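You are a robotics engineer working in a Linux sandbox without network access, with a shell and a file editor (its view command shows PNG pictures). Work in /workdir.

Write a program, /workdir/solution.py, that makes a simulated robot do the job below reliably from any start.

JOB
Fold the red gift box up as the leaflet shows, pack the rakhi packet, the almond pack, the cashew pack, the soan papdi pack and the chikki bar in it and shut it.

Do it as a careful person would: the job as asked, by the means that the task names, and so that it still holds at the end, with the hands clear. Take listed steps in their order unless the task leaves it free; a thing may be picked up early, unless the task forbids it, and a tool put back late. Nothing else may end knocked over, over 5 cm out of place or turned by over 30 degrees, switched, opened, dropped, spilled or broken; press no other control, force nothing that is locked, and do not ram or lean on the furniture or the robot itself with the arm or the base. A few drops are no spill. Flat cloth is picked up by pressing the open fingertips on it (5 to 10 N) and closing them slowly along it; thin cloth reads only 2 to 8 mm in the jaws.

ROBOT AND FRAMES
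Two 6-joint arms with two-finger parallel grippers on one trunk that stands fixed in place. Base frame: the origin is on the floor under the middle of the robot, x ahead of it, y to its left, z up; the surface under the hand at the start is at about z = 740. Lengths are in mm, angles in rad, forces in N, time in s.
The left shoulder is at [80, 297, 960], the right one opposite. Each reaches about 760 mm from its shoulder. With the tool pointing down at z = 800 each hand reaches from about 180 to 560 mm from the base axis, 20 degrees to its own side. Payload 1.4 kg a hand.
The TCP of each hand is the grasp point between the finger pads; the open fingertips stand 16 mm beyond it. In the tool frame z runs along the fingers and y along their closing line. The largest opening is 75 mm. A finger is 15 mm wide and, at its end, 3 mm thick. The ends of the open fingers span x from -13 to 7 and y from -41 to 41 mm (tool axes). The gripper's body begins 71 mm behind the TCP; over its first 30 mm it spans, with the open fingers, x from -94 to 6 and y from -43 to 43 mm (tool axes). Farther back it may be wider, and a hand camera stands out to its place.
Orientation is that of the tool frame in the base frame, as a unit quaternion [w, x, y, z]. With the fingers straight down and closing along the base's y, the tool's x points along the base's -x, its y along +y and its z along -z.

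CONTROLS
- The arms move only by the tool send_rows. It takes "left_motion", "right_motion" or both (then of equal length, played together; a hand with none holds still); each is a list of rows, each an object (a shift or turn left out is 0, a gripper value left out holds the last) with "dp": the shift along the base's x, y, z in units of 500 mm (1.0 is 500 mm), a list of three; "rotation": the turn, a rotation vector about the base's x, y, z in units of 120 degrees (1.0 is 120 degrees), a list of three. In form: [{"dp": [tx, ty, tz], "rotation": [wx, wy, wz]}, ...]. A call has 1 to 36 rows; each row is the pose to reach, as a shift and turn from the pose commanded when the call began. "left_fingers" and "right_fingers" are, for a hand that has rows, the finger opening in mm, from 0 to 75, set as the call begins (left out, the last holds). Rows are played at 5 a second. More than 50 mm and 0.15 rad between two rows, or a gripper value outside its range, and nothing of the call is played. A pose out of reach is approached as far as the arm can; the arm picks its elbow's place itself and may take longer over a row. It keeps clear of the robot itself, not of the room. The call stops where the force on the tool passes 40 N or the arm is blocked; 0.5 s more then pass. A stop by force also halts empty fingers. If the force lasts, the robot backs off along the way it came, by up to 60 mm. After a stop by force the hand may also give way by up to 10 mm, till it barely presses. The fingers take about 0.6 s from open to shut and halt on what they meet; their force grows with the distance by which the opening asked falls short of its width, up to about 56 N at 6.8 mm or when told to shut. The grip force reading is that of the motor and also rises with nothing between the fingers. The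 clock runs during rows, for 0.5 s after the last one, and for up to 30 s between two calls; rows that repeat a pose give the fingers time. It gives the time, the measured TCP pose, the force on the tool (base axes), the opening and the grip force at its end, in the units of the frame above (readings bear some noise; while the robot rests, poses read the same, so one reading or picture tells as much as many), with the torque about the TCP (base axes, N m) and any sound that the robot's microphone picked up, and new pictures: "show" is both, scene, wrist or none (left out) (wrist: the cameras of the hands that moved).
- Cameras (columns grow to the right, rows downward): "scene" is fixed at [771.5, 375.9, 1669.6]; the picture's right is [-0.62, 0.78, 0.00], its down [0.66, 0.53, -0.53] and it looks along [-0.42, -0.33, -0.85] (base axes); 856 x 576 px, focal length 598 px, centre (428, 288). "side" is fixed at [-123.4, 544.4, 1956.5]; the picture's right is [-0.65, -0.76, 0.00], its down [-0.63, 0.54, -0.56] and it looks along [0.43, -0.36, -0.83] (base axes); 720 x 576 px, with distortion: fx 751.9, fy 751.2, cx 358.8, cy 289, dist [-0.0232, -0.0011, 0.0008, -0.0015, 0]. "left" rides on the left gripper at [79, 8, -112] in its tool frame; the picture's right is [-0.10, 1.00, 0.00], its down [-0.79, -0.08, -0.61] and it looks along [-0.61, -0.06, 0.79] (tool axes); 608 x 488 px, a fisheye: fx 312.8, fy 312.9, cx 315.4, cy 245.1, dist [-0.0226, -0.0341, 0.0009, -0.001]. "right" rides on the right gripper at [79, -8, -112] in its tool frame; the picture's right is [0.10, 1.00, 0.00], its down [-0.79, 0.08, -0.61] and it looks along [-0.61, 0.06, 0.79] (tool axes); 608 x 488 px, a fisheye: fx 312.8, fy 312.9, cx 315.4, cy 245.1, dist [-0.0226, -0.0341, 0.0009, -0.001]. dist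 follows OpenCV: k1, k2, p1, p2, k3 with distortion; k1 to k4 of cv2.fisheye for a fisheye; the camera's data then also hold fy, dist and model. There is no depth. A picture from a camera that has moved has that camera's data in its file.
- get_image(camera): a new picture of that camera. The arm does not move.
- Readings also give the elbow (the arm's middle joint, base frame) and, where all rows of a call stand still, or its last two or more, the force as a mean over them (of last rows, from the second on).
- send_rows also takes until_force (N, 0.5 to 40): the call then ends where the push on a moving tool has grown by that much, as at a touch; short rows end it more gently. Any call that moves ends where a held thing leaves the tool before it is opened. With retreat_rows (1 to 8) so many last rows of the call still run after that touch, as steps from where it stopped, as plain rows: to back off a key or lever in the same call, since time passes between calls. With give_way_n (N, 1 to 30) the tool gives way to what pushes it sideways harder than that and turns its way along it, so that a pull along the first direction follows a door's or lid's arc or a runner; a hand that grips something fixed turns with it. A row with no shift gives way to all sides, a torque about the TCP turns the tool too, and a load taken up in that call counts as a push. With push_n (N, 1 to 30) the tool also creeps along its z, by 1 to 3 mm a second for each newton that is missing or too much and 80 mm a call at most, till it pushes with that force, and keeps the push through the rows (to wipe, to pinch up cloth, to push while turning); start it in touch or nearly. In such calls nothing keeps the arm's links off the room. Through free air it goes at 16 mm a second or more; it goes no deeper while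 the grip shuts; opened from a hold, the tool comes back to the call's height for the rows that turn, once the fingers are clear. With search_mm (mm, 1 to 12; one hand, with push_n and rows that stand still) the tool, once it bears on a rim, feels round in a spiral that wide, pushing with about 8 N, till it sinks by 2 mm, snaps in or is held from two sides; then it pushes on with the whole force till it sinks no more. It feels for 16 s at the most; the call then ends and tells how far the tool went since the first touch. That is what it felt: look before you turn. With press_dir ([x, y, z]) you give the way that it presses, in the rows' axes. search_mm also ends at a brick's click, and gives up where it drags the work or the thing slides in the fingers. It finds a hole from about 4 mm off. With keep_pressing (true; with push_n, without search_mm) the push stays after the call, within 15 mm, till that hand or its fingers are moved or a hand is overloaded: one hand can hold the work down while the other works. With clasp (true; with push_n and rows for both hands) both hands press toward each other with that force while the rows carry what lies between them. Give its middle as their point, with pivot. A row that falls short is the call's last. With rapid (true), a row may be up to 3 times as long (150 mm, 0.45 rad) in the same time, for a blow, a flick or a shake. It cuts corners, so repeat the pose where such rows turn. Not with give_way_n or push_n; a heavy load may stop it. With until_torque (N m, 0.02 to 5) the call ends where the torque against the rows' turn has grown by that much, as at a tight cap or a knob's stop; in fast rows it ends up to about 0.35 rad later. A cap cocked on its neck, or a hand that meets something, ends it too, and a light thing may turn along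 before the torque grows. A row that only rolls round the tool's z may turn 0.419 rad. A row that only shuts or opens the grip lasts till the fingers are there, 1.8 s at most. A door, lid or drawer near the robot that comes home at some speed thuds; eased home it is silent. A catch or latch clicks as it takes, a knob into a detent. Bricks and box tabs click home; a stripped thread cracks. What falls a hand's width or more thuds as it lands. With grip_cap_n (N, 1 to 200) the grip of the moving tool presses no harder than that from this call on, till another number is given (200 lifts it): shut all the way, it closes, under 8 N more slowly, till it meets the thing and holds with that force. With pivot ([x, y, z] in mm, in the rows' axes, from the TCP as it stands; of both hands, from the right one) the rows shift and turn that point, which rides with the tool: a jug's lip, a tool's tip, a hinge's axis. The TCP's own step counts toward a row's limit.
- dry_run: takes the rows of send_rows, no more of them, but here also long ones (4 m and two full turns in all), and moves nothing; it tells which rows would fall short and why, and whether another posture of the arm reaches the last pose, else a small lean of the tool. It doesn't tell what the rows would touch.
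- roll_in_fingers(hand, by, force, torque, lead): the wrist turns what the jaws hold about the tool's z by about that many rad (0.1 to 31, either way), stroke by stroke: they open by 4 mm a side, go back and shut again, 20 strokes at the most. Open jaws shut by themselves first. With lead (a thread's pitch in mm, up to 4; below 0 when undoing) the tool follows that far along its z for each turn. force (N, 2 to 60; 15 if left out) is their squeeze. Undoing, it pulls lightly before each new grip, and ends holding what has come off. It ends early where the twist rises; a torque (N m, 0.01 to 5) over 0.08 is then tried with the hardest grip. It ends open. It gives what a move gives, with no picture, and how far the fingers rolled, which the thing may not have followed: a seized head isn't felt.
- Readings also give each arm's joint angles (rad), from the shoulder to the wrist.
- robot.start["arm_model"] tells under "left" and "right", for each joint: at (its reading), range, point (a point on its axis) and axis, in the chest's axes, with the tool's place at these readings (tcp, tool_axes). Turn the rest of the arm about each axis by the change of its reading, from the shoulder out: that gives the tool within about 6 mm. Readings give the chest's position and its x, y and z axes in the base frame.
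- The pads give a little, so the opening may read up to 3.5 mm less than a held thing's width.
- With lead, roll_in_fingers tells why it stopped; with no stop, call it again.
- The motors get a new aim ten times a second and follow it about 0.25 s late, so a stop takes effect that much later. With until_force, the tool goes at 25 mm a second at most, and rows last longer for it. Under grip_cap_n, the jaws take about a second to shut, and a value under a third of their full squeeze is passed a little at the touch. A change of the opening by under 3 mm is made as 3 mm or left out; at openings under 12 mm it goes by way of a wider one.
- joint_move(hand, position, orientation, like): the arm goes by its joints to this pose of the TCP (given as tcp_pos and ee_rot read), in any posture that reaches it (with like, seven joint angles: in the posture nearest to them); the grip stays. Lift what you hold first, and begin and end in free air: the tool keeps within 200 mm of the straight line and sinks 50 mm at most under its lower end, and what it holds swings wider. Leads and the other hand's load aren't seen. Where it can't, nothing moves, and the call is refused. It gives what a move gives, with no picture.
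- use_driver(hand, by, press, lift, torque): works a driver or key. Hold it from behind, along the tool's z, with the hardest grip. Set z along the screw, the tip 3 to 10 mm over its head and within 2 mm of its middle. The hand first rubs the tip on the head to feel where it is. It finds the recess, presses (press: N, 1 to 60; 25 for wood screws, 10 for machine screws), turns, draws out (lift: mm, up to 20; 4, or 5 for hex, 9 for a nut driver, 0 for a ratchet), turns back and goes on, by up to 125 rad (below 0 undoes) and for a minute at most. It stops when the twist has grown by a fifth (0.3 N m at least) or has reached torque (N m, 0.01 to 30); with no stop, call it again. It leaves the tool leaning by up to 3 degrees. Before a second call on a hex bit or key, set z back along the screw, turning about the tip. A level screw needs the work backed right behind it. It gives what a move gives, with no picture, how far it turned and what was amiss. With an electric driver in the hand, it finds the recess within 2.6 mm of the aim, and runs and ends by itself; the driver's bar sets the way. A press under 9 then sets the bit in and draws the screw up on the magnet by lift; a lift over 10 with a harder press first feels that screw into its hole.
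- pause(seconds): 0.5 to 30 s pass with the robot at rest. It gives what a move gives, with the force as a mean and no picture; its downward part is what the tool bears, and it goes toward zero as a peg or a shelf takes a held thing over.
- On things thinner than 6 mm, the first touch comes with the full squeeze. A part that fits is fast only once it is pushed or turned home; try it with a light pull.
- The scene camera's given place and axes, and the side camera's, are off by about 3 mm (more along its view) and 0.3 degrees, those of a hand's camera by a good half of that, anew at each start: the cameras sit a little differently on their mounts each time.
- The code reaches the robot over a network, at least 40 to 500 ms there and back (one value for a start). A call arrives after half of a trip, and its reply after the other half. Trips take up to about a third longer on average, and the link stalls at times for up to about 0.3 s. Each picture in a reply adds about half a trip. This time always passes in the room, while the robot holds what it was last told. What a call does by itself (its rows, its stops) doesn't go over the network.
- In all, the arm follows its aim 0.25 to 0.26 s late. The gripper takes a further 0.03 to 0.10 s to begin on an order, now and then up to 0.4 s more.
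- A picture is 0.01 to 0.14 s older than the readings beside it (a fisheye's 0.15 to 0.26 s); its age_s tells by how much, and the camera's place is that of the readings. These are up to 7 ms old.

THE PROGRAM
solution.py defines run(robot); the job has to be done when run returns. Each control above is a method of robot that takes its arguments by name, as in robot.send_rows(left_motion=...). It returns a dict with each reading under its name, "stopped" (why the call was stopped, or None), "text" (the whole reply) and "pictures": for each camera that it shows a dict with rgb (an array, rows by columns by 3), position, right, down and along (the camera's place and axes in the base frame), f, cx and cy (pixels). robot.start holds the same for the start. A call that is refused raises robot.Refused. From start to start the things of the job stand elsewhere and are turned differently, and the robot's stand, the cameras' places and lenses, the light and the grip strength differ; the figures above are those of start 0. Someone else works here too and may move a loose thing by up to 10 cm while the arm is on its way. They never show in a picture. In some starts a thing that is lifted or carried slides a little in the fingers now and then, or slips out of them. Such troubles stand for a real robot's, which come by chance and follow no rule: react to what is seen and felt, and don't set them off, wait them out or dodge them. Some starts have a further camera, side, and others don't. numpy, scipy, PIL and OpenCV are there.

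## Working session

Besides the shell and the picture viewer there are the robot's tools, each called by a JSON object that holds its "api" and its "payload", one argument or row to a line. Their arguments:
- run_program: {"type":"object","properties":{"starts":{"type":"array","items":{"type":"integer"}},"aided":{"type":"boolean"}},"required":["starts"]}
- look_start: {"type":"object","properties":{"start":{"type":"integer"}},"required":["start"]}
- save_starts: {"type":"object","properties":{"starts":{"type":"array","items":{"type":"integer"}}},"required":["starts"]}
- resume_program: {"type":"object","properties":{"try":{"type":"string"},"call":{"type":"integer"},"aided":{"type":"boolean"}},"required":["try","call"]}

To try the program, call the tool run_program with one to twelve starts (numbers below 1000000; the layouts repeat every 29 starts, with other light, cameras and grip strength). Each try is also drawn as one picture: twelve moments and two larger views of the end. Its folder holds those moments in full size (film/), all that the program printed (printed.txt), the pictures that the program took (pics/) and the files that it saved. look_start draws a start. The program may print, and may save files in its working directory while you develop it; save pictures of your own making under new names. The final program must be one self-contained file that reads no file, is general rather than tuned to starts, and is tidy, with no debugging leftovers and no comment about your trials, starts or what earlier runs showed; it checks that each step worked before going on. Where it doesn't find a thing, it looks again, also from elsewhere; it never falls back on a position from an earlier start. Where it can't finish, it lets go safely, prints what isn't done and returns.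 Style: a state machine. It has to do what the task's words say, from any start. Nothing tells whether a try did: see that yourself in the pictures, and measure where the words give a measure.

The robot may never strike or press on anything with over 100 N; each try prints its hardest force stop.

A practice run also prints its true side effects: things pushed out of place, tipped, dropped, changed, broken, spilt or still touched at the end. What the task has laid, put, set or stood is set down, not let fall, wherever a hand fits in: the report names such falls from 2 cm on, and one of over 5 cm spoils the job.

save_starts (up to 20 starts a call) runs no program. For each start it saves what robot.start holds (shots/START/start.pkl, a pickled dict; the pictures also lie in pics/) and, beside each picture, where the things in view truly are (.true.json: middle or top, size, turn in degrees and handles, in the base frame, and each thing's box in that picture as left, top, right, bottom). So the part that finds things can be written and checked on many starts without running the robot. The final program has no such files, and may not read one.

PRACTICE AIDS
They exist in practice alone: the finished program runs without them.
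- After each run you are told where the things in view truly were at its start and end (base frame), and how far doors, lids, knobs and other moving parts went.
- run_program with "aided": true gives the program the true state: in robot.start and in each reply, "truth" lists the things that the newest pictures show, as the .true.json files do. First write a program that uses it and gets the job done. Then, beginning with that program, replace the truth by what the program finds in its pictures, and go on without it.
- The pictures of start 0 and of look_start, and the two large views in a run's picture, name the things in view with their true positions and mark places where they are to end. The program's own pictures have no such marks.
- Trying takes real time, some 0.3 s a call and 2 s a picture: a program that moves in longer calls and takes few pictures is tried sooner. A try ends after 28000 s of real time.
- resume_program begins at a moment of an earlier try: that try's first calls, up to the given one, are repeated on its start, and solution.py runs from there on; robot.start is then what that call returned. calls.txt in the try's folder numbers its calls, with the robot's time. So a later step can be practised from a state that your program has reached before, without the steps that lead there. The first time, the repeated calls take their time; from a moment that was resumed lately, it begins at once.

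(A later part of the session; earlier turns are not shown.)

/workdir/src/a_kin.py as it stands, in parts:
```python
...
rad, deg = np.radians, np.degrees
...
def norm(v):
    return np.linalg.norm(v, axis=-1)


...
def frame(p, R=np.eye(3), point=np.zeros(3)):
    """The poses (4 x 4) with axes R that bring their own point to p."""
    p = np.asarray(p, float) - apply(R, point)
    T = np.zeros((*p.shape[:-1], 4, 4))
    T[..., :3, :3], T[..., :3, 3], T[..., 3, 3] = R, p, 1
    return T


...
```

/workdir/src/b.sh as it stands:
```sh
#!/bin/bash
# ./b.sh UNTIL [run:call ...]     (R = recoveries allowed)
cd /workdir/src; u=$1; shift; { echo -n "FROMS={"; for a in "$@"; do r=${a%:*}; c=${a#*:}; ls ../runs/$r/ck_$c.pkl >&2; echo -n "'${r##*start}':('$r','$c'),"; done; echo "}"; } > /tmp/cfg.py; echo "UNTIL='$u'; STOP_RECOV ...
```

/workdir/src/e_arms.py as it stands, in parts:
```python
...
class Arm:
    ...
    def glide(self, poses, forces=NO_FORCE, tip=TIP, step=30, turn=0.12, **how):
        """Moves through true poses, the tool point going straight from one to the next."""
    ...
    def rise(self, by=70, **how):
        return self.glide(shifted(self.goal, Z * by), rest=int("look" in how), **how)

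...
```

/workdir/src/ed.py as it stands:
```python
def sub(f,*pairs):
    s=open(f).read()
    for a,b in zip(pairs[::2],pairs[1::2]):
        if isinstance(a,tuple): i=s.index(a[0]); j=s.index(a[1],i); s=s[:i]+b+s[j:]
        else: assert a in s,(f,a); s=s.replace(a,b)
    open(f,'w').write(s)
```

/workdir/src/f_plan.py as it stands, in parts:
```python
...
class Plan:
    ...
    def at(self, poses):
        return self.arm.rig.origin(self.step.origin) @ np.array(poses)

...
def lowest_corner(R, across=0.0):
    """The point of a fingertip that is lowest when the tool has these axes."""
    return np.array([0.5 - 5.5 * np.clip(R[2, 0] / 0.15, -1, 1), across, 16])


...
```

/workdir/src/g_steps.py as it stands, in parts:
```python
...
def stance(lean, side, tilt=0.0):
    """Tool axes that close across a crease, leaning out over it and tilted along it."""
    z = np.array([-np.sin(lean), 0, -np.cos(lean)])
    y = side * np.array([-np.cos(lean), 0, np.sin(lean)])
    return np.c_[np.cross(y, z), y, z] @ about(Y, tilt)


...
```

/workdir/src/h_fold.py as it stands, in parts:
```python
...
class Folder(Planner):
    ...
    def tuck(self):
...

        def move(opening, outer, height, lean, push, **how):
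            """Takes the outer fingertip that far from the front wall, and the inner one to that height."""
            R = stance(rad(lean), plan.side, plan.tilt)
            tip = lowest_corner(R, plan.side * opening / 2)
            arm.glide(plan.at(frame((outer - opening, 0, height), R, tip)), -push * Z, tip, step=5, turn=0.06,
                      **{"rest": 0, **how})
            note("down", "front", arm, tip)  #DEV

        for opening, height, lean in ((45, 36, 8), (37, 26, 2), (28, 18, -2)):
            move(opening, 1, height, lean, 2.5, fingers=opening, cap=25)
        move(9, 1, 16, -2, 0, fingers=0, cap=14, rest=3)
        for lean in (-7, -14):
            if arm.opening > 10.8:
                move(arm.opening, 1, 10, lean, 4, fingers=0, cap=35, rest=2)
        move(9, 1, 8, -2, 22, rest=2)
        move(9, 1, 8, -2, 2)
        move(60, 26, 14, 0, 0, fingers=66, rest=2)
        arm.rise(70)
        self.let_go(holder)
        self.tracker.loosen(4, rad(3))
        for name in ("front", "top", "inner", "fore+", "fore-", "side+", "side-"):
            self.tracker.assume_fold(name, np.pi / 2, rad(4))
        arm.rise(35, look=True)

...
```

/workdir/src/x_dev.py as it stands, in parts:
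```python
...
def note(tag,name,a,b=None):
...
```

```bash
cd /workdir/src && cat c_carton.py d_track.py; grep -n "def tuck" -A42 /tmp/src_bak2/h_fold.py; grep -n "def tuck_sweep" -A30 /tmp/src_bak2/g_steps.py
```

```text
from b_cam import *  #DEV
# ---------------------------------------------------------------- the carton
# Box frame: origin on the table under the middle of the floor, y toward the lid.

CARD = 2.8
WALL = 53.1
TOP = 6.7


def mirrored(half):
    return half + [(-x, y) for x, y in half[::-1]]


def cut_blank():
    """For each panel: its parent, its outline, the middle of its crease and the way from there to its free edge."""
    tab = [(39.5, -198.3), (40.5, -201.3), (71.5, -201.3), (72.5, -198.3)]
    panels = {
        "floor": (None, mirrored([(101.5, -86.6), (101.5, 86.5)]), None, None),
        "front": ("floor", mirrored([(102.5, -139.7), (102.5, -86.6)]), (0, -86.6), (0, -1)),
        "top": ("front", mirrored([(99, -146.4), (99.5, -139.7)]), (0, -139.7), (0, -1)),
        "inner": ("top", mirrored(tab + [(96, -198.3), (99, -146.4)]), (0, -146.4), (0, -1)),
        "back": ("floor", mirrored([(101.3, 86.5), (101.3, 139.5)]), (0, 86.5), (0, 1)),
        "lid": ("back", mirrored([(97.2, 139.5), (97.2, 302.7)]), (0, 139.5), (0, 1)),
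        "flap": ("lid", mirrored([(93, 302.7), (80.5, 347.6)]), (0, 302.7), (0, 1)),
    }
    side = [(101.5, -83.3), (154.7, -83.3), (154.7, 83.3), (101.5, 83.3)]
    ear = [(105, 83.3), (152.8, 83.3), (152.8, 124), (143.3, 143.6), (105, 143.6)]
    wing = [(97.2, 146), (104, 147.3), (112, 152.3), (121, 160.5), (131, 174), (142.2, 195), (142.2, 278.5),
            (97.2, 296.5)]
    for s, sign in ((1, "+"), (-1, "-")):
        panels["side" + sign] = ("floor", np.multiply(side, (s, 1)), (s * 101.5, 0), (s, 0))
        for e, name in ((-1, "fore"), (1, "aft")):
            panels[name + sign] = ("side" + sign, np.multiply(ear, (s, e)), (s * 128.9, e * 83.3), (0, e))
        panels["wing" + sign] = ("lid", np.multiply(wing, (s, 1)), (s * 97.2, 236), (s, 0))
    return panels


class Panel:
    def __init__(self, name, parent, outline, crease, way):
        self.name, self.parent, self.outline = name, parent, np.array(outline, float)
        low, high = self.outline.min(0), self.outline.max(0)
        self.middle, self.half = np.append((low + high) / 2, 0), np.append(high - low, CARD) / 2
        corners = np.pad(self.outline, ((0, 0), (0, 1)))
        self.rim = np.vstack([np.linspace(a, b, int(norm(b - a) / 25) + 1, endpoint=False)
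                              for a, b in zip(corners, np.roll(corners, -1, 0))])
        self.mask = np.zeros((1200, 700), "u1")
        cv2.fillPoly(self.mask, [np.round((self.outline + [175, 220]) * 32).astype("i4")], 1, shift=4)
        if parent:
            way = np.append(way, 0.0)
            self.crease = frame(np.append(crease, 0), np.c_[way, np.cross(Z, way), Z])
            self.length = ((self.outline - crease) @ way[:2]).max() - 3 * (name == "inner")  # less its tabs

    def covers(self, points):
        i = np.clip(np.round((points[:, :2] + [175, 220]) * 2), 0, [699, 1199]).astype(int)
        return self.mask[i[:, 1], i[:, 0]] > 0


PANELS = {name: Panel(name, *data) for name, data in cut_blank().items()}
NAMES = list(PANELS)
FOLDS = NAMES[1:]
SLOT = np.array([(39.5, -82.2), (39.5, -77.6), (72.5, -77.6), (72.5, -82.2)])


def lineage(name):
    return [name] + lineage(PANELS[name].parent) if name else []


def family(name):
    return [other for other in NAMES if name in lineage(other)]


def cut_edges(step=5.0):
    """Points along the blank's cut edges: panel number, place, outward normal."""
    rows = []
    loops = [(i, panel.outline, 1) for i, panel in enumerate(PANELS.values())]
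    for i, loop, outward in loops + [(0, SLOT * (s, 1), -1) for s in (1, -1)]:
        after = np.roll(loop, -1, 0)
        hand = outward * np.sign(np.sum(loop[:, 0] * after[:, 1] - loop[:, 1] * after[:, 0]))
        for a, b in zip(loop, after):
            count = int(norm(b - a) / step)
            normal = unit(b - a)[::-1] * (hand, -hand)
            rows += [(i, *(a + (b - a) * (k + 0.5) / count), 0, *normal, 0) for k in range(count)]
    rows = np.array(rows)
    beyond = rows[:, 1:4] + rows[:, 4:]
    free = ~np.any([p.covers(beyond) & (rows[:, 0] != i) for i, p in enumerate(PANELS.values())], 0)
    return rows[free, 0].astype(int), rows[free, 1:4], rows[free, 4:]


EDGE_PANEL, EDGE_POINT, EDGE_NORMAL = cut_edges()
MOVES_WITH = np.array([[fold in lineage(name) for fold in FOLDS] for name in NAMES])


def panel_frames(box, angles):
    """For each panel the pose that takes its points on the flat blank into the room."""
    frames = {"floor": shifted(box, Z * CARD / 2)}
    for name in FOLDS:
        crease = PANELS[name].crease
        fold = frame(crease[:3, 3], about(crease[:3, 1], -angles[name]), crease[:3, 3])
        frames[name] = frames[PANELS[name].parent] @ fold
    return frames


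def card_depth(frames, eye, rays):
    """How far each ray goes till it meets the carton."""
    depth = np.full(len(rays), np.inf)
    for name, T in frames.items():
        start, way = local(T, eye), rays @ T[:3, :3]
        face = np.sign(start[2]) * CARD / 2
        t = np.clip((face - start[2]) / np.where(abs(way[:, 2]) < 1e-6, 1e-6, way[:, 2]), -1, 1e4)
        meets = (t > 0) & (t < depth) & PANELS[name].covers(start + way * t[:, None])
        depth[meets] = t[meets]
    return depth


def rest_angle(folded):
    """Where a crease springs back to after it has been folded that far."""
    return 0.58 * np.maximum(folded - rad(12), 0)


def crease_moment(name, angle, rest):
    """What it takes (N mm) to hold a crease at an angle; a side bears on its ears when it is folded far over."""
    width = 2 * abs(PANELS[name].crease[:3, 1]) @ PANELS[name].half
    strain = np.clip(angle - np.maximum(rest, rest_angle(angle)), 0, None) + rad(7)
    return width * strain + ("side" in name) * 1750 * np.clip(angle - rad(136), 0, rad(24))


def panel_boxes(frames, names):
    """The panels as boxes: pose and half size."""
    return [(frames[name] @ frame(PANELS[name].middle), PANELS[name].half) for name in names]


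from c_carton import *  #DEV
# ---------------------------------------------------------------- tracking

POSE, ANGLES = slice(0, 3), slice(3, 17)
CAMERA = {"left": slice(17, 41), "right": slice(41, 65), "scene": slice(65, 71), "side": slice(71, 77)}
# A hand's errors: joint zeros, shift and tilt of its shoulder, its camera's mount, and what holds only nearby.
HAND_DOUBT = [0.02, 0.02, 0.02, 0.04, 0.04, 0.05] + [9] * 3 + [0.015] * 3 + [1.5] * 3 + [0.003] * 3
NEARBY_DOUBT = np.array([1.0] * 3 + [0.0035] * 3)
FIXED_DOUBT = [4] * 3 + [0.005] * 3


def error_basis(hand, q):
    """How the hand's first twelve errors shift and turn the tool; and the tool's pose as read."""
    T, points, axes = chain(hand, q)
    arms = T[..., None, :3, 3] - points
    joints = flip(np.concatenate([np.cross(axes, arms), axes], -1))
    mount = np.zeros_like(joints) + np.eye(6)
    mount[..., :3, 3:] = -skew(arms[..., 0, :])
    return np.concatenate([joints, mount], -1), T


def nudged(T, twist):
    return frame(T[..., :3, 3] + twist[..., :3], spin(twist[..., 3:]) @ T[..., :3, :3])


def find_red_edges(view, pixels, normals, reach):
    """Along each normal, how far off (px) red card ends, and whether it does so clearly."""
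    steps = np.arange(-reach.max() - 4, reach.max() + 4.01, 0.5)
    lines = pixels[:, None] + normals[:, None] * steps[:, None]
    across = normals[:, None, ::-1] * (1, -1)
    colour = sum(view.sample(lines + k * across) for k in (-2.5, 0, 2.5)) / 3
    excess = colour[..., 0] - colour[..., 1]
    red = np.clip(redness(colour) / 0.2 - 1, 0, 1)
    red[~view.shows(lines, 1)] = np.nan
    i = np.arange(8, len(steps) - 8)
    score = np.mean([red[:, i - k] for k in range(2, 8)], 0) - np.min([red[:, i + k] for k in range(1, 6)], 0)
    score += 0.1 * (excess[:, i - 2] - excess[:, i + 2]) / (abs(excess[:, i - 4]) + 10)
    score -= 0.2 * abs(steps[i]) / reach[:, None] + 9 * (abs(steps[i]) > reach[:, None])
    score = np.nan_to_num(score, nan=-1)
    j = i[score.argmax(1)]
    profile = np.take_along_axis(excess, j[:, None] + np.arange(-7, 8), 1)
    inside = profile[:, :3].mean(1, keepdims=True)
    profile[:, 7:] = np.minimum.accumulate(profile[:, 7:], 1)
    share = np.clip((profile - profile[:, -1:]) / np.maximum(inside - profile[:, -1:], 1), 0, 1)
    return steps[j] + (share.sum(1) - 7.5) / 2, score.max(1) > 0.45


class Tracker:
    """A Kalman filter over the carton's pose and folds and the errors of hands and cameras, fed by card edges."""

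    def __init__(self):
        doubt = [1, 1, 1] + [0.01] * 14 + (HAND_DOUBT + list(NEARBY_DOUBT)) * 2 + FIXED_DOUBT * 2
        self.x, self.cov = np.zeros(len(doubt)), np.diag(np.square(doubt))
        self.seen_at = {hand: np.zeros(6) for hand in HANDS}

    @property
    def box(self):
        return frame([*self.x[:2], TABLE], about(Z, self.x[2]))

    @property
    def angles(self):
        return dict(zip(FOLDS, self.x[ANGLES]))

    def frames(self, **angles):
        return panel_frames(self.box, {**self.angles, **angles})

    def snapshot(self):
        return self.x.copy(), self.cov.copy(), dict(self.seen_at)

    def restore(self, snapshot):
        self.x, self.cov, self.seen_at = (part.copy() for part in snapshot)

    def assume(self, index, value, doubt):
        self.x[index], self.cov[index, :], self.cov[:, index] = value, 0, 0
        self.cov[index, index] = np.square(doubt)

    def assume_fold(self, name, angle, doubt):
        self.assume(3 + FOLDS.index(name), angle, doubt)

    def fold_doubt(self, name):
        return np.sqrt(self.cov.diagonal()[3 + FOLDS.index(name)])

    def loosen(self, shift, folds=rad(0.5)):
        """The carton may have moved by about that many mm."""
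        self.cov[range(17), range(17)] += np.square([shift, shift, shift / 150] + [folds] * 14)

    def nearness(self, hand, q):
        return np.exp(-((q - self.seen_at[hand]) ** 2).sum(-1) / 0.5)

    def hand_error(self, hand, q):
        basis, T = error_basis(hand, q)
        errors = self.x[CAMERA[hand]]
        return basis @ errors[:12] + self.nearness(hand, q)[..., None] * errors[18:], T

    def true_pose(self, hand, q):
        twist, T = self.hand_error(hand, q)
        return nudged(T, twist)

    def joints(self, hand, T):
        """The joint readings at which the tool truly stands at T, and their margin."""
        q, margin = solve_joints(hand, T)
        for _ in range(2):
            q, margin = solve_joints(hand, nudged(T, -self.hand_error(hand, q)[0]))
        return q, margin

    def aim(self, view):
        """Corrects the view's pose; returns how its shift and turn depend on its camera's errors."""
        errors = self.x[CAMERA[view.name]]
        if view.name not in HANDS:
            view.pose = nudged(view.told, errors)
            return np.eye(6)
        basis, T = error_basis(view.name, view.q)
        mount, lever = np.kron(np.eye(2), T[:3, :3]), np.eye(6)
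        lever[:3, 3:] = -skew(view.told[:3, 3] - T[:3, 3])
        view.tool = self.true_pose(view.name, view.q)
        view.pose = view.tool @ np.linalg.inv(T) @ nudged(view.told, mount @ errors[12:18])
        return np.hstack([lever @ basis, mount, lever])

    def edges(self, view, hidden):
        """The red faces' borders that the view should show: panel, point, pixel, normal, pixels a mm."""
        frames = self.frames()
        T = np.array(list(frames.values()))[EDGE_PANEL]
        sight = local(T, view.eye) - EDGE_POINT
        own = EDGE_POINT + np.sign(sight[:, 2:]) * Z * CARD / 2
        points = place(T, own)
        pixels = view.project(points)
        slope = np.stack([view.project(points + axis) - pixels for axis in (X, Y, Z)], -1)
        normals = unit(apply(slope @ T[:, :3, :3], np.cross(EDGE_NORMAL, Z))[:, ::-1] * (1, -1))
        outward = (apply(slope @ T[:, :3, :3], EDGE_NORMAL) * normals).sum(1)
        normals *= np.sign(outward)[:, None]
        slope = apply(flip(slope), normals)
        cut_width = -(slope * T[:, :3, 2]).sum(1) * np.sign(sight[:, 2]) * CARD
        good = view.shows(pixels) & (abs(outward) > 0.14) & ~hidden(view, points)
        good &= card_depth(frames, view.eye, unit(points - view.eye)) > norm(sight) - 4
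        clear = np.all([np.isinf(card_depth(frames, view.eye, view.rays(pixels + k * normals))) for k in (2, 4)], 0)
        good &= clear | (cut_width > 2.5)
        return EDGE_PANEL[good], own[good], pixels[good], normals[good], slope[good]

    def sensitivity(self, view, panel, own, slope):
        """The edge points in the room, and how their pixels move with the state."""
        frames = self.frames()
        points = place(np.array(list(frames.values()))[panel], own)
        J = np.zeros((len(points), len(self.x)))
        J[:, :2], J[:, 2] = slope[:, :2], np.cross(points - self.box[:3, 3], slope)[:, 2]
        creases = np.array([frames[name] @ PANELS[name].crease for name in FOLDS])
        levers = np.cross(points[:, None] - creases[:, :3, 3], slope[:, None])
        J[:, ANGLES] = -(levers * creases[:, :3, 1]).sum(-1) * MOVES_WITH[panel]
        camera = self.aim(view)
        J[:, CAMERA[view.name]] = -np.hstack([slope, np.cross(points - view.eye, slope)]) @ camera
        return points, J

    def move_on(self, hand, q):
        """Errors that held only near the last picture's posture fade."""
        keep, i = self.nearness(hand, q), np.arange(CAMERA[hand].stop - 6, CAMERA[hand].stop)
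        self.x[i] *= keep
        self.cov[i] *= keep
        self.cov[:, i] *= keep
        self.cov[i, i] += (1.05 - keep**2) * NEARBY_DOUBT**2
        self.seen_at[hand] = q

    def see(self, view, hidden):
        """Fits the state to a picture; returns how many edge points were found and how many were expected."""
        if view.name in HANDS:
            self.move_on(view.name, view.q)
        prior, information = self.x.copy(), np.linalg.inv(self.cov)
        for limit in (45, 24, 12, 6, 3, 3):
            self.aim(view)
            panel, own, pixels, normals, slope = self.edges(view, hidden)
            if len(panel) < 10:
                return 0, 0
            J = self.sensitivity(view, panel, own, slope)[1]
            reach = np.clip(2 + 2.5 * np.sqrt(((J @ self.cov) * J).sum(1)), 3, limit)
            if reach.max() < limit / 2:
                continue
            offsets, found = find_red_edges(view, pixels, normals, reach)
            target = (pixels * normals).sum(1) + offsets
            noise = np.maximum(0.7, reach / 4)
            for _ in range(3):
                points, J = self.sensitivity(view, panel, own, slope)
                miss = target - (view.project(points) * normals).sum(1)
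                weight = found / (noise**2 + miss**2) / 4
                cov = np.linalg.inv(information + (J.T * weight) @ J)
                self.x += cov @ (J.T @ (weight * miss) - information @ (self.x - prior))
        self.cov = (cov + cov.T) / 2
        self.aim(view)
        view.fit = panel, pixels, normals, offsets, found  #DEV
        return np.sum(found & (abs(miss) < 1.5)), len(found)


162:    def tuck(self):
163-        """Pushes the raised front strip up, over and down, and closes the fingers on the double wall."""
164-        plan, holder = self.take_up(tuck_step(self.edge("inner", "front")))
165-        arm = plan.arm
166-        arm.approach(plan.at(plan.poses[1]), plan.tip)
167-        points, forces = tuck_sweep(self.edge("inner", "front"))
168-        forces = forces @ self.rig.origin("front")[:3, :3].T
169-        for part in np.array_split(np.arange(len(points)), 3):  #DEV
170-            arm.glide(plan.at(frame(points[part], plan.R, plan.tip)), forces[part], plan.tip, step=10, rest=0); note("sweep", "front", arm, plan.tip)  #DEV
171-        #FIN arm.glide(plan.at(frame(points, plan.R, plan.tip)), forces, plan.tip, step=10, rest=0)
172-
173-        def move(point, lean, opening, push, **how):
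174-            R = stance(lean, plan.side, plan.tilt)
175-            tip = lowest_corner(R, plan.side * opening / 2)
176-            arm.glide(plan.at(frame(point, R, tip)), push * Z, tip, step=5, turn=0.06, **{"rest": 0, **how})
177-            note("down", "front", arm, tip)  #DEV
178-
179-        opening = plan.opening
180-        for down in rad([18, 34, 47, 58, 66]):
181-            point = np.array([-7, 0, 52.5]) + 48 * radial(np.pi + down)
182-            move(point, rad(14) * max(1 - down / 0.8, 0), 3 - point[0], -4, fingers=opening, cap=25)
183-            opening = 3 - point[0]
184-        arm.stay(3, fingers=0, cap=30)
185-        note("nip", "front", arm, plan.tip * (1, arm.opening / plan.opening, 1))  #DEV
186-        self.let_go(holder)
187-        holder.arm.glide(shifted(holder.arm.goal, self.tracker.box[:3, 1] * 70 + Z * 20), rest=0)
188-        for lean in rad([-7, -14, -20]):
189-            move((1 - arm.opening, 0, 10), lean, arm.opening, -6, fingers=0, rest=1)
190-            if arm.opening < 10.8:
191-                break
192-        move((-8, 0, 10), -rad(3), 9.6, -6, rest=1)
193-        move((-8, 0, 8), 0, 9.6, -8, fingers=0, cap=8, rest=3)
194-        move((-8, 0, 6), 0, 9.6, -12, rest=2)
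195-        move((-18, 0, 12), 0, 30, 0, fingers=30, rest=2)
196-        self.tracker.loosen(4, rad(3))
197-        for name in ("front", "top", "inner", "fore+", "fore-", "side+", "side-"):
198-            self.tracker.assume_fold(name, np.pi / 2, rad(4))
199-        arm.rise(105, look=True)
200-
201-    def click(self):
202-        """Presses on the front wall, so that its tabs click into the floor."""
203-        plan = self.take_up(click_step())[0]
204-        plan.arm.approach(plan.hover(), plan.tip)
132:def tuck_sweep(edge):
133-    """The way and push of the finger's back that take the front strip up and over, in the front crease's frame."""
134-    a, b = np.linspace(min(np.arctan2(edge[2], edge[0]), 1.5), np.pi / 2, 8), rad(np.linspace(100, 175, 9))
135-    radius = min(norm(edge), 110)
136-    over = Z * WALL + np.linspace(radius - 13 - WALL, 54, 9)[:, None] * radial(b)
137-    return (np.vstack([radius * radial(a) - 13 * Z, over]),
138-            np.vstack([1.5 * radial(a + np.pi / 2), np.linspace(2, 3.5, 9)[:, None] * radial(b + np.pi / 2)]))
139-
140-
141-def tuck_step(edge):
142-    points, ways = tuck_sweep(edge)[0], []
143-    keys = np.vstack([points[0] + (18, 0, 45), points[0] + X * 18, some(points, 5), (-30, 0, 13)])
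144-    for side, tilt in product((1, -1), TILTS):
145-        R = stance(rad(14), side, tilt)
146-        tip = lowest_corner(R, side * 30)
147-        ways.append(Way(frame(keys, R, tip), tip, abs(tilt), R=R, side=side, tilt=tilt))
148-    holder = hold_step([(x, y, 0) for x in (-20, 0, 20) for y in (45, 58)], 18)
149-    return Step("tuck in the front", "front", ways, 60, family("front") + ["fore+", "fore-"], holder)
150-
151-
152-def click_step():
153-    """Pressing on the top of the front wall with the shut fingers."""
154-    ways = []
155-    for side, tilt, along in product((1, -1), TILTS, (-25, 0, 25)):
156-        R = stance(0, side, tilt)
157-        tip = lowest_corner(R)
158-        ways.append(Way(frame([(-4, along, WALL + 14), (-4, along, WALL + 2)], R, tip), tip, abs(tilt) + abs(along) / 100))
159-    return Step("click the tabs home", "front", ways, 0, family("front") + ["fore+", "fore-"], force=27)
160-
161-
162-def lid_states(angles, totals):
```

```bash
cd /workdir/src && cat > /tmp/e.py <<'EOF'
from ed import sub
sub('h_fold.py', ('        def move(opening, outer, height','        arm.rise(70)\n'), '''        def move(opening, outer, height, lean, push, **how):
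            """Takes the outer fingertip that far from the front wall, and the inner one to that height."""
            R = stance(rad(lean), plan.side, plan.tilt)
            tip = lowest_corner(R, plan.side * opening / 2)
            pose = plan.at(frame((outer - opening, 0, height), R, tip))
            for _ in range(2):  # card that slips off a finger ends the call
                if arm.glide(pose, -push * Z, tip, step=5, turn=0.06, **{"rest": 0, **how}) or norm(arm.force) > 25:
                    break
            note("down", "front", arm, tip)  #DEV

        for opening, height, lean in ((45, 36, 8), (35, 28, 2), (35, 16, 0), (35, 5, 0)):
            move(opening, 1, height, lean, 4, fingers=opening, cap=25)
        move(9, 1, 6, -2, 2, fingers=0, cap=30, rest=3)
        for lean in (-7, -14):
            if arm.opening > 10.8:
                move(arm.opening, 1, 8, lean, 6, fingers=0, cap=35, rest=2)
        move(9, 1, 8, -2, 8, fingers=0, cap=8, rest=3)
        move(9, 1, 6, -2, 14, rest=2)
        move(9, 1, 8, -2, 2)
        move(60, 26, 14, 0, 0, fingers=66, rest=2)
''')
EOF
./pp /tmp/e.py; R=0 ./b.sh ONE 044_start29:206 044_start37:201; cat o.sh dg.sh; ls ../runs | tail -5
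```

```text
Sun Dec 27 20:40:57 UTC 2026
#!/bin/bash
d=$(ls -d /workdir/runs/* | grep "${1:-.}" | tail -1); echo $d; date; grep -v '   settle' $d/out.txt | cut -c1-${W:-200}
#!/bin/bash
cd /workdir/src; date; n=${1:-$(ls ../runs | tail -1 | cut -c1-3)}; for d in ../runs/${n}_*; do python3 digest.py $d/out.txt ${d##*start} ${2:-900}; done
046_start49
047_start31
048_start31
049_start31
050_start29../runs/044_start29/ck_206.pkl
../runs/044_start37/ck_201.pkl
```

{"api": "resume_program", "payload": {
  "try": "044_start29",
  "call": 206,
  "aided": true
}}

```text
start 29: the program ran to its end; ended at 462 s after 28 calls; force stops 0; side effects: none; picture: runs/051_start29/film.png
truly, at the start (base frame, mm): red gift box middle [366.0, 102.0, 741.0], turned -165.0 degrees; rakhi packet middle [285.0, 304.0, 751.0], turned 147.0 degrees; red gift box inside top [366.0, 101.0, 743.0], turned -165.0 degrees; almond pack middle [398.0, 281.0, 753.0], turned 14.0 degrees; cashew pack middle [406.0, 387.0, 750.0], turned -50.0 degrees; soan papdi pack middle [608.0, 286.0, 750.0], turned -35.0 degrees; chikki bar middle [496.0, -363.0, 748.0], turned 111.0 degrees; red gift box right back ear middle [272.0, -40.0, 741.0], turned to 0.0 degrees (shut 90.0, open 0.0); red gift box right side middle [242.0, 68.0, 742.0], turned to -0.0 degrees (shut 90.0, open 0.0); red gift box back wall middle [396.0, -7.0, 741.0], turned to -0.0 degrees (shut 90.0, open 0.0); red gift box right lid wing middle [312.0, -145.0, 741.0], turned to 0.0 degrees (shut 90.0, open 0.0); red gift box inner wall middle [320.0, 269.0, 741.0], turned to 0.0 degrees (shut 90.0, open 0.0); red gift box wall top middle [328.0, 240.0, 741.0], turned to 0.0 degrees (shut 90.0, open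 0.0); red gift box lid middle [424.0, -111.0, 741.0], turned to 0.0 degrees (shut 90.0, open 0.0); red gift box front wall middle [336.0, 212.0, 741.0], turned to -0.0 degrees (shut 90.0, open 0.0); red gift box right front ear middle [213.0, 177.0, 742.0], turned to -0.0 degrees (shut 90.0, open 0.0)
truly, at the end (base frame, mm): red gift box middle [389.0, 30.0, 741.0], turned -178.0 degrees; rakhi packet middle [373.0, 484.0, 748.0], turned 180.0 degrees; red gift box inside top [389.0, 28.0, 743.0], turned -178.0 degrees; almond pack middle [508.0, 349.0, 750.0], turned 45.0 degrees; cashew pack middle [406.0, 387.0, 750.0], turned -50.0 degrees; soan papdi pack middle [608.0, 286.0, 750.0], turned -35.0 degrees; chikki bar middle [422.0, -388.0, 748.0], turned 180.0 degrees; red gift box lid flap middle [399.0, -295.0, 742.0], turned to 0.2 degrees (shut 90.0, open 0.0); red gift box right lid wing middle [278.0, -199.0, 742.0], turned to 0.3 degrees (shut 90.0, open 0.0); red gift box lid middle [396.0, -192.0, 742.0], turned to -0.0 degrees (shut 90.0, open 0.0); red gift box wall top middle [386.0, 113.0, 795.0], turned to 80.3 degrees (shut 90.0, open 0.0); red gift box front wall middle [386.0, 116.0, 768.0], turned to 89.5 degrees (shut 90.0, open 0.0); red gift box inner wall middle [386.0, 109.0, 770.0], turned to 98.8 degrees (shut 90.0, open 0.0); red gift box right back ear middle [319.0, -57.0, 769.0], turned to 88.1 degrees (shut 90.0, open 0.0); red gift box left lid wing middle [513.0, -191.0, 742.0], turned to 0.2 degrees (shut 90.0, open 0.0); red gift box back wall middle [392.0, -84.0, 742.0], turned to 0.0 degrees (shut 90.0, open 0.0)
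truly, parts that move: red gift box right back ear turns from 90 (shut) to 0 (open) degrees: 0 at the start, 0 to 88.1 on the way, 88.1 at the end; red gift box right side turns from 90 (shut) to 0 (open) degrees: -0 at the start, -0 to 90 on the way, 88.9 at the end; red gift box back wall turns from 90 (shut) to 0 (open) degrees: -0 at the start, -0 to 2.4 on the way, 0 at the end; red gift box right lid wing turns from 90 (shut) to 0 (open) degrees: 0 at the start, 0 to 0.3 on the way, 0.3 at the end; red gift box inner wall turns from 90 (shut) to 0 (open) degrees: 0 at the start, 0 to 110.6 on the way, 98.8 at the end; red gift box wall top turns from 90 (shut) to 0 (open) degrees: 0 at the start, 0 to 97.5 on the way, 80.3 at the end; red gift box lid turns from 90 (shut) to 0 (open) degrees: 0 at the start, -0.1 to 0 on the way, -0 at the end; red gift box front wall turns from 90 (shut) to 0 (open) degrees: -0 at the start, -0 to 90.6 on the way, 89.5 at the end
Not done: folding the front wall, locking the front wall, folding the wings and the flap, folding the back wall, shutting the lid, packing the rakhi packet, packing the almond pack, packing the cashew pack, packing the soan papdi pack, packing the chikki bar
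```

```bash
cd /workdir/src && W=200 ./o.sh start29 | tail -32
```

```text
/workdir/runs/051_start29
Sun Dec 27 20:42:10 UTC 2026
206 CK FRONT [388.  31.] -178 front=35 top=2 inner=9 side+=88 fore+=88 aft+=87 side-=86 fore-=89 aft-=85
206 t=417 TUCK IN THE FRONT  left score 1.97 at [  -0. -218.   69.] z [0.01, -0.24, -0.97] x [-1.0, -0.0, 0.0] | right score 1.15 at [22. 72. 20.] z [0.37, 0.34, -0.87] x [-0.6, -0.6, -0.5] gap 44
208 see right 143/164  [0.5 0.9] 0.3 
209   press right 18 [-1.2 -1.7 21. ]
210 see left 93/104  [0.6 0.9] 0.3 
211   sweep [ 3.9  2.1 97.3] aim [ 3.9 -0.  98.2] w 51.8 g 0.1 F [3. 3. 0.] tr 8 0.01 front=78 top=7 inner=18 side+=88 fore+=88 fore-=89 [388.0, 30.0, 741.0] -178.0 
212   sweep [-33.9   2.3  83.2] aim [-35.8  -0.   81.3] w 51.8 g 0.0 F [3. 2. 4.] tr 11 0.01 front=90 top=18 inner=31 side+=88 fore+=90 fore-=90 [388.0, 30.0, 741.0] -178.0 
213   sweep [-44.3   0.8  44.3] aim [-44.7  -0.   44.7] w 52.2 g 0.9 F [-0. -1.  4.] tr 20 0.06 front=90 top=68 inner=32 side+=88 fore+=90 fore-=92 [388.0, 30.0, 741.0] -178.0 
214   down [-42.4   2.3  33.2] aim [-44.  -0.  36.] w 45.4 g 0.5 F [1. 3. 4.] tr 13 0.04 front=91 top=83 inner=32 side+=89 fore+=93 fore-=94 [388.0, 30.0, 741.0] -178.0 
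215   down [-33.1   2.5  27.2] aim [-34.  -0.  28.] w 35.2 g 1.5 F [1. 1. 5.] tr 14 0.04 front=89 top=97 inner=32 side+=90 fore+=90 fore-=91 [388.0, 30.0, 741.0] -178.0 
216   down [-32.9   1.6  18. ] aim [-34.  -0.  16.] w 35.4 g 2.6 F [2. 3. 6.] tr 16 0.03 front=90 top=98 inner=42 side+=90 fore+=90 fore-=91 [388.0, 30.0, 741.0] -178.0 
217   down [-33.3   1.3   5.9] aim [-34.  -0.   5.] w 35.4 g 2.0 F [0. 0. 6.] tr 18 0.03 front=90 top=98 inner=51 side+=90 fore+=90 fore-=91 [388.0, 30.0, 741.0] -178.0 
218   down [-11.9   0.9   6. ] aim [-8.  0.  6.] w 20.2 g 22.6 F [-0. -2.  2.] tr 8 0.03 front=90 top=80 inner=86 side+=89 fore+=90 fore-=90 [388.0, 30.0, 741.0] -178.0 
219   down [-12.6   1.4   5.1] aim [-19.2   0.    8. ] w 10.9 g 31.8 F [7. 3. 6.] tr 15 0.03 front=90 top=70 inner=111 side+=89 fore+=90 fore-=90 [388.0, 30.0, 742.0] -178.0 
220   down [-8.1  0.9 11.5] aim [-9.9  0.   8. ] w 12.6 g 36.6 F [8. 2. 7.] tr 22 0.06 front=90 top=73 inner=107 side+=89 fore+=90 fore-=90 [388.0, 30.0, 745.0] -178.0 
221 HEARD heard: click, click
221   down [-6.2 -0.2 -2.4] aim [-8.  0.  8.] w 9.8 g 5.3 F [-2. -3.  3.] tr 9 0.01 front=90 top=81 inner=99 side+=89 fore+=90 fore-=90 [389.0, 30.0, 741.0] -178.0 
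222   down [-5.5  0.  -4.3] aim [-8.  0.  6.] w 9.8 g 5.1 F [-1. -3. 13.] tr 33 0.06 front=90 top=81 inner=99 side+=89 fore+=90 fore-=90 [389.0, 30.0, 741.0] -178.0 
223   down [-6.6  0.7 -1.2] aim [-8.  0.  8.] w 8.8 g 31.1 F [-0.  0. -3.] tr 10 0.01 front=90 top=81 inner=100 side+=89 fore+=90 fore-=90 [389.0, 30.0, 742.0] -178.0 
224   down [-34.8  -0.8  11.8] aim [-34.  -0.  14.] w 66.4 g 0.0 F [-2. -2. -1.] tr 5 0.01 front=90 top=80 inner=99 side+=89 fore+=90 fore-=90 [389.0, 30.0, 741.0] -178.0 
227 see left 83/88  [0.4 0.2] -0.1 top=90/80 inner=90/99
228 see scene 108/115  [ 0.5 -0. ] -0.2 top=90/80 inner=90/99
229 see side 78/84  [0.4 0. ] -0.2 top=90/80 inner=90/99
229   scan front 89 -> 90 0.001
229   scan top 90 -> 90 0.0
229   scan inner 90 -> 90 0.0
229 CK FRONT [389.  30.] -178 front=89 top=90 inner=90 side+=88 fore+=90 aft+=87 side-=89 fore-=90 aft-=84
234 END FRONT t 462.2 {'find the box': 1, 'look': 1, 'move the chikki bar aside': 1, 'move the rakhi packet aside': 1, 'move the almond pack aside': 3, 'slide the carton within reach': 2, 'pry up the 
```

```bash
cd /workdir/runs; for r in 044_start29 044_start37 041_start41; do echo $r; grep -A22 "SHUT THE LID" $r/out.txt | grep -v settle | grep -v ' see ' | head -17 | cut -c1-170; done
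```

```text
044_start29
397 t=766 SHUT THE LID  right score 1.73 at [ -0. 318.  56.] z [-0.01, 0.64, -0.77] x [-1.0, -0.0, 0.0] | left score 1.92 at [ -0. -89.  60.] z [0.01, -0.44, -0.9] x [-1.
402   astride [-3.9  0.4 42.7] aim [-4.8 -0.  44. ] w 18.6 g 0.0 F [-0. -1.  2.] tr 4 0.01 front=90 top=89 inner=90 side+=89 fore+=90 side-=89 [388.0, 32.0, 741.0] -179.0
404   swing [ 41.6  -0.2 180. ] aim [ 42.7  -0.  180.6] w 0.0 g 42.1 F [ 1. -3. -1.] tr 8 0.03 lid=9 flap=74 wing+=93 wing-=95 [388.0, 33.0, 741.0] -179.0 
405   swing [ -6.4  -0.7 178.2] aim [ -4.8  -0.  177. ] w 0.0 g 41.8 F [ 3. -3. -0.] tr 5 0.00 lid=9 flap=74 wing+=93 wing-=95 [388.0, 33.0, 741.0] -179.0 
406   swing [-36.7   0.2 160.5] aim [-37.6  -0.  162.4] w 0.0 g 41.7 F [ 3. -4.  0.] tr 6 0.01 lid=16 flap=74 wing+=93 wing-=95 [388.0, 35.0, 741.0] -179.0 
407   swing [-62.9   1.4 144.8] aim [-60.8  -0.  141.6] w 0.0 g 41.8 F [ 2. -1.  2.] tr 11 0.02 lid=31 flap=74 wing+=93 wing-=95 [388.0, 35.0, 741.0] -179.0 
408   swing [-84.3   0.8 123.9] aim [-82.3  -0.  121.8] w 0.0 g 41.2 F [ 2. -2.  1.] tr 10 0.02 back=90 lid=47 flap=74 wing+=93 wing-=94 [388.0, 35.0, 741.0] -179.0 
409   swing [-90.7   0.8 115.6] aim [-90.9  -0.  109.9] w 0.0 g 41.9 F [ 4. -2.  4.] tr 18 0.04 back=90 lid=53 flap=73 wing+=93 wing-=94 [388.0, 35.0, 741.0] -179.0 
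410   swing [-92.4   0.6 113.2] aim [-97.7  -0.   97. ] w 0.0 g 41.5 F [ 8. -4. 12.] tr 34 0.06 back=90 lid=54 flap=71 wing+=93 wing-=94 [388.0, 35.0, 741.0] -179.0 
411   swing [-94.7   1.2 112.3] aim [-102.8   -0.    83.3] w 0.0 g 42.1 F [11. -3. 16.] tr 52 0.10 back=90 lid=54 flap=70 wing+=93 wing-=94 [388.0, 37.0, 741.0] -179.0 
412   swing [-96.4   1.4 111.4] aim [-105.9   -0.    69. ] w 0.0 g 42.0 F [15. -3. 21.] tr 67 0.13 back=90 lid=54 flap=69 wing+=93 wing-=94 [389.0, 38.0, 741.0] -179.0 
412   in [ 4.1 -0.5 40. ] aim [-4.8 -0.  44. ] w 17.9 g 0.1 F [ 6.  0. -1.] tr 9 0.02 front=90 top=89 inner=90 fore+=90 [389.0, 38.0, 741.0] -179.0 
413   out [-111.7    3.6   78.3] aim [-105.9   -0.    69. ] w 0.0 g 42.0 F [-0.  1.  6.] tr 39 0.11 back=86 lid=78 flap=-47 wing+=92 wing-=94 [390.0, 51.0, 741.0] -179.0 
414   home [-104.8    3.1   47.1] aim [-107.1   -0.    54.4] w 0.0 g 41.8 F [-1.  1. 12.] tr 74 0.22 back=88 lid=95 flap=-67 wing+=92 wing-=94 [390.0, 47.0, 741.0] -179.0
415   free [-107.3   -0.7  114.3] aim [-107.1   -0.   114.4] w 0.0 g 42.1 F [ 2. -3. -1.] tr 7 0.01 back=87 lid=84 wing+=92 wing-=94 [390.0, 47.0, 741.0] -179.0 
--
422 t=802 SHUT THE LID  right score 1.93 at [ -0. 140. 142.] z [-0.01, 0.47, -0.88] x [-1.0, -0.0, 0.0] | left score 1.93 at [ -0. -89.  60.] z [0.01, -0.44, -0.9] x [-1.
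044_start37
419 t=953 SHUT THE LID  right score 1.87 at [ -0. 317.  59.] z [-0.02, 0.64, -0.77] x [-1.0, -0.0, 0.0] | left score 1.92 at [ -0. -89.  60.] z [0.01, -0.44, -0.9] x [-1.
425   astride [-6.4 -0.1 43.3] aim [-4.8  0.  44. ] w 18.7 g 0.1 F [1. 0. 1.] tr 1 0.01 front=90 top=94 inner=85 side+=90 fore+=90 side-=90 [381.0, 19.0, 741.0] -178.0 
427   swing [ 41.1  -0.4 180.7] aim [ 40.8  -0.  180.8] w 0.0 g 36.5 F [ 2. -1. -2.] tr 9 0.03 lid=9 flap=77 wing+=94 wing-=96 [381.0, 19.0, 741.0] -178.0 
428   swing [ -6.9  -0.5 177.5] aim [ -6.4  -0.  176.8] w 0.0 g 36.7 F [ 1. -2.  1.] tr 5 0.01 lid=9 flap=77 wing+=94 wing-=96 [381.0, 19.0, 741.0] -178.0 
429   swing [-35.9  -1.5 159.1] aim [-38.1  -0.  162.1] w 0.0 g 36.2 F [ 2. -1.  1.] tr 6 0.01 lid=17 flap=77 wing+=94 wing-=96 [381.0, 19.0, 741.0] -178.0 
430   swing [-62.2   0.3 143.5] aim [-61.2  -0.  141.4] w 0.0 g 36.3 F [ 2. -1.  2.] tr 10 0.03 lid=33 flap=77 wing+=94 wing-=96 [381.0, 19.0, 741.0] -178.0 
431   swing [-83.7   0.3 123.8] aim [-82.5  -0.  121.6] w 0.0 g 35.7 F [1. 1. 2.] tr 13 0.04 back=90 lid=48 flap=77 wing+=94 wing-=96 [381.0, 19.0, 741.0] -178.0 
432   swing [-89.8  -0.1 115.4] aim [-91.   -0.  109.7] w 0.0 g 36.4 F [ 3. -0.  6.] tr 19 0.05 back=90 lid=53 flap=76 wing+=94 wing-=96 [381.0, 19.0, 741.0] -178.0 
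433   swing [-92.2  -0.1 111.7] aim [-97.8  -0.   96.8] w 0.0 g 36.2 F [ 7. -2. 11.] tr 33 0.06 back=90 lid=55 flap=77 wing+=94 wing-=96 [381.0, 19.0, 741.0] -178.0 
434   swing [-100.     1.3   82.5] aim [-102.8   -0.    83.2] w 0.0 g 36.5 F [0. 2. 5.] tr 24 0.07 back=90 lid=72 flap=100 wing+=94 wing-=96 [381.0, 19.0, 741.0] -178.0 
435   swing [-100.     1.1   61.3] aim [-105.9   -0.    68.9] w 0.0 g 36.4 F [-0.  1.  4.] tr 20 0.06 back=90 lid=85 flap=104 wing+=94 wing-=96 [381.0, 19.0, 741.0] -178.
435   in [-1.4  0.7 40.5] aim [-4.8  0.  44. ] w 18.5 g 0.1 F [ 0. -1.  1.] tr 6 0.03 front=90 top=93 inner=86 fore+=90 [381.0, 19.0, 741.0] -178.0 
436   out [-99.4  -0.1  56.1] aim [-105.9   -0.    68.9] w 0.0 g 36.5 F [ 1. -1.  2.] tr 15 0.05 back=89 lid=90 flap=90 wing+=94 wing-=96 [381.0, 20.0, 741.0] -178.0 
437   home [-98.6  -0.9  45.8] aim [-107.1   -0.    54.4] w 0.0 g 36.2 F [ 1. -0. 14.] tr 69 0.21 back=89 lid=93 flap=87 wing+=94 wing-=96 [381.0, 20.0, 741.0] -178.0 
438   free [-94.7  -2.2 113.6] aim [-97.3  -1.6 115.7] w 0.0 g 36.4 F [-0. -1. -1.] tr 9 0.02 back=88 lid=92 flap=87 wing+=94 wing-=96 [381.0, 20.0, 741.0] -178.0 
041_start41
476 t=951 SHUT THE LID  right score 1.86 at [ -0. 317.  59.] z [-0.01, 0.64, -0.77] x [-1.0, -0.0, 0.0] | left score 1.93 at [ -0. -89.  60.] z [0.01, -0.44, -0.9] x [-1.
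484   astride [-4.2 -0.2 43.6] aim [-4.8 -0.  44. ] w 18.4 g 0.0 F [1. 0. 1.] front=90 top=81 inner=99 side+=89 fore+=90 side-=89 [412.0, 86.0, 741.0] -179.0 
486   swing [ 42.6  -1.2 181.8] aim [ 41.3  -0.  180.8] w 0.0 g 44.6 F [ 2. -3.  0.] lid=9 flap=78 wing+=91 wing-=96 [412.0, 86.0, 741.0] -179.0 
487   swing [ -5.2  -0.7 177.2] aim [ -6.1  -0.  176.9] w 0.0 g 45.0 F [ 2. -3.  0.] lid=9 flap=78 wing+=91 wing-=96 [412.0, 86.0, 741.0] -179.0 
488   swing [-34.3  -1.2 159.5] aim [-37.9  -0.  162.3] w 0.0 g 44.3 F [ 4. -3.  1.] lid=15 flap=78 wing+=91 wing-=96 [412.0, 87.0, 741.0] -179.0 
489   swing [-58.4   0.6 142.4] aim [-61.1  -0.  141.5] w 0.0 g 44.3 F [ 4. -2.  1.] back=90 lid=30 flap=78 wing+=91 wing-=96 [412.0, 87.0, 741.0] -179.0 
490   swing [-81.8   0.7 123.8] aim [-82.4  -0.  121.7] w 0.0 g 44.3 F [ 2. -3.  2.] back=90 lid=46 flap=78 wing+=91 wing-=96 [412.0, 88.0, 741.0] -179.0 
491   swing [-89.4   0.5 113.6] aim [-90.9  -0.  109.8] w 0.0 g 44.4 F [ 3. -1.  4.] back=90 lid=53 flap=78 wing+=91 wing-=96 [412.0, 87.0, 741.0] -179.0 
492   swing [-95.4   1.2 100.7] aim [-97.8  -0.   96.9] w 0.0 g 44.7 F [ 2. -1.  3.] back=90 lid=61 flap=88 wing+=91 wing-=96 [412.0, 87.0, 741.0] -179.0 
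493   swing [-98.4   1.7  87.9] aim [-102.8   -0.    83.2] w 0.0 g 44.7 F [ 2. -0.  6.] back=90 lid=68 flap=95 wing+=91 wing-=96 [412.0, 87.0, 741.0] -179.0 
494   swing [-102.     2.6   64.5] aim [-105.9   -0.    69. ] w 0.0 g 44.9 F [1. 2. 6.] back=90 lid=83 flap=105 wing+=91 wing-=96 [412.0, 87.0, 741.0] -179.0 
494   in [-0.1 -0.3 40.4] aim [-4.8 -0.  44. ] w 18.4 g 0.0 F [1. 1. 0.] front=90 top=81 inner=98 fore+=90 [412.0, 87.0, 741.0] -179.0 
495   out [-102.1    2.5   62.8] aim [-105.9   -0.    69. ] w 0.0 g 44.1 F [-1.  1.  3.] back=90 lid=84 flap=95 wing+=91 wing-=96 [412.0, 87.0, 741.0] -179.0 
496   home [-98.8   1.2  45.1] aim [-107.1   -0.    54.4] w 0.0 g 44.6 F [ 0.  0. 13.] back=90 lid=92 flap=88 wing+=91 wing-=96 [411.0, 87.0, 741.0] -179.0 
497   free [-105.3   -0.2  113.1] aim [-109.1   -1.5  115.1] w 0.0 g 43.8 F [-0.  1. -2.] back=88 lid=91 flap=88 wing+=91 wing-=96 [411.0, 87.0, 741.0] -179.0 
```

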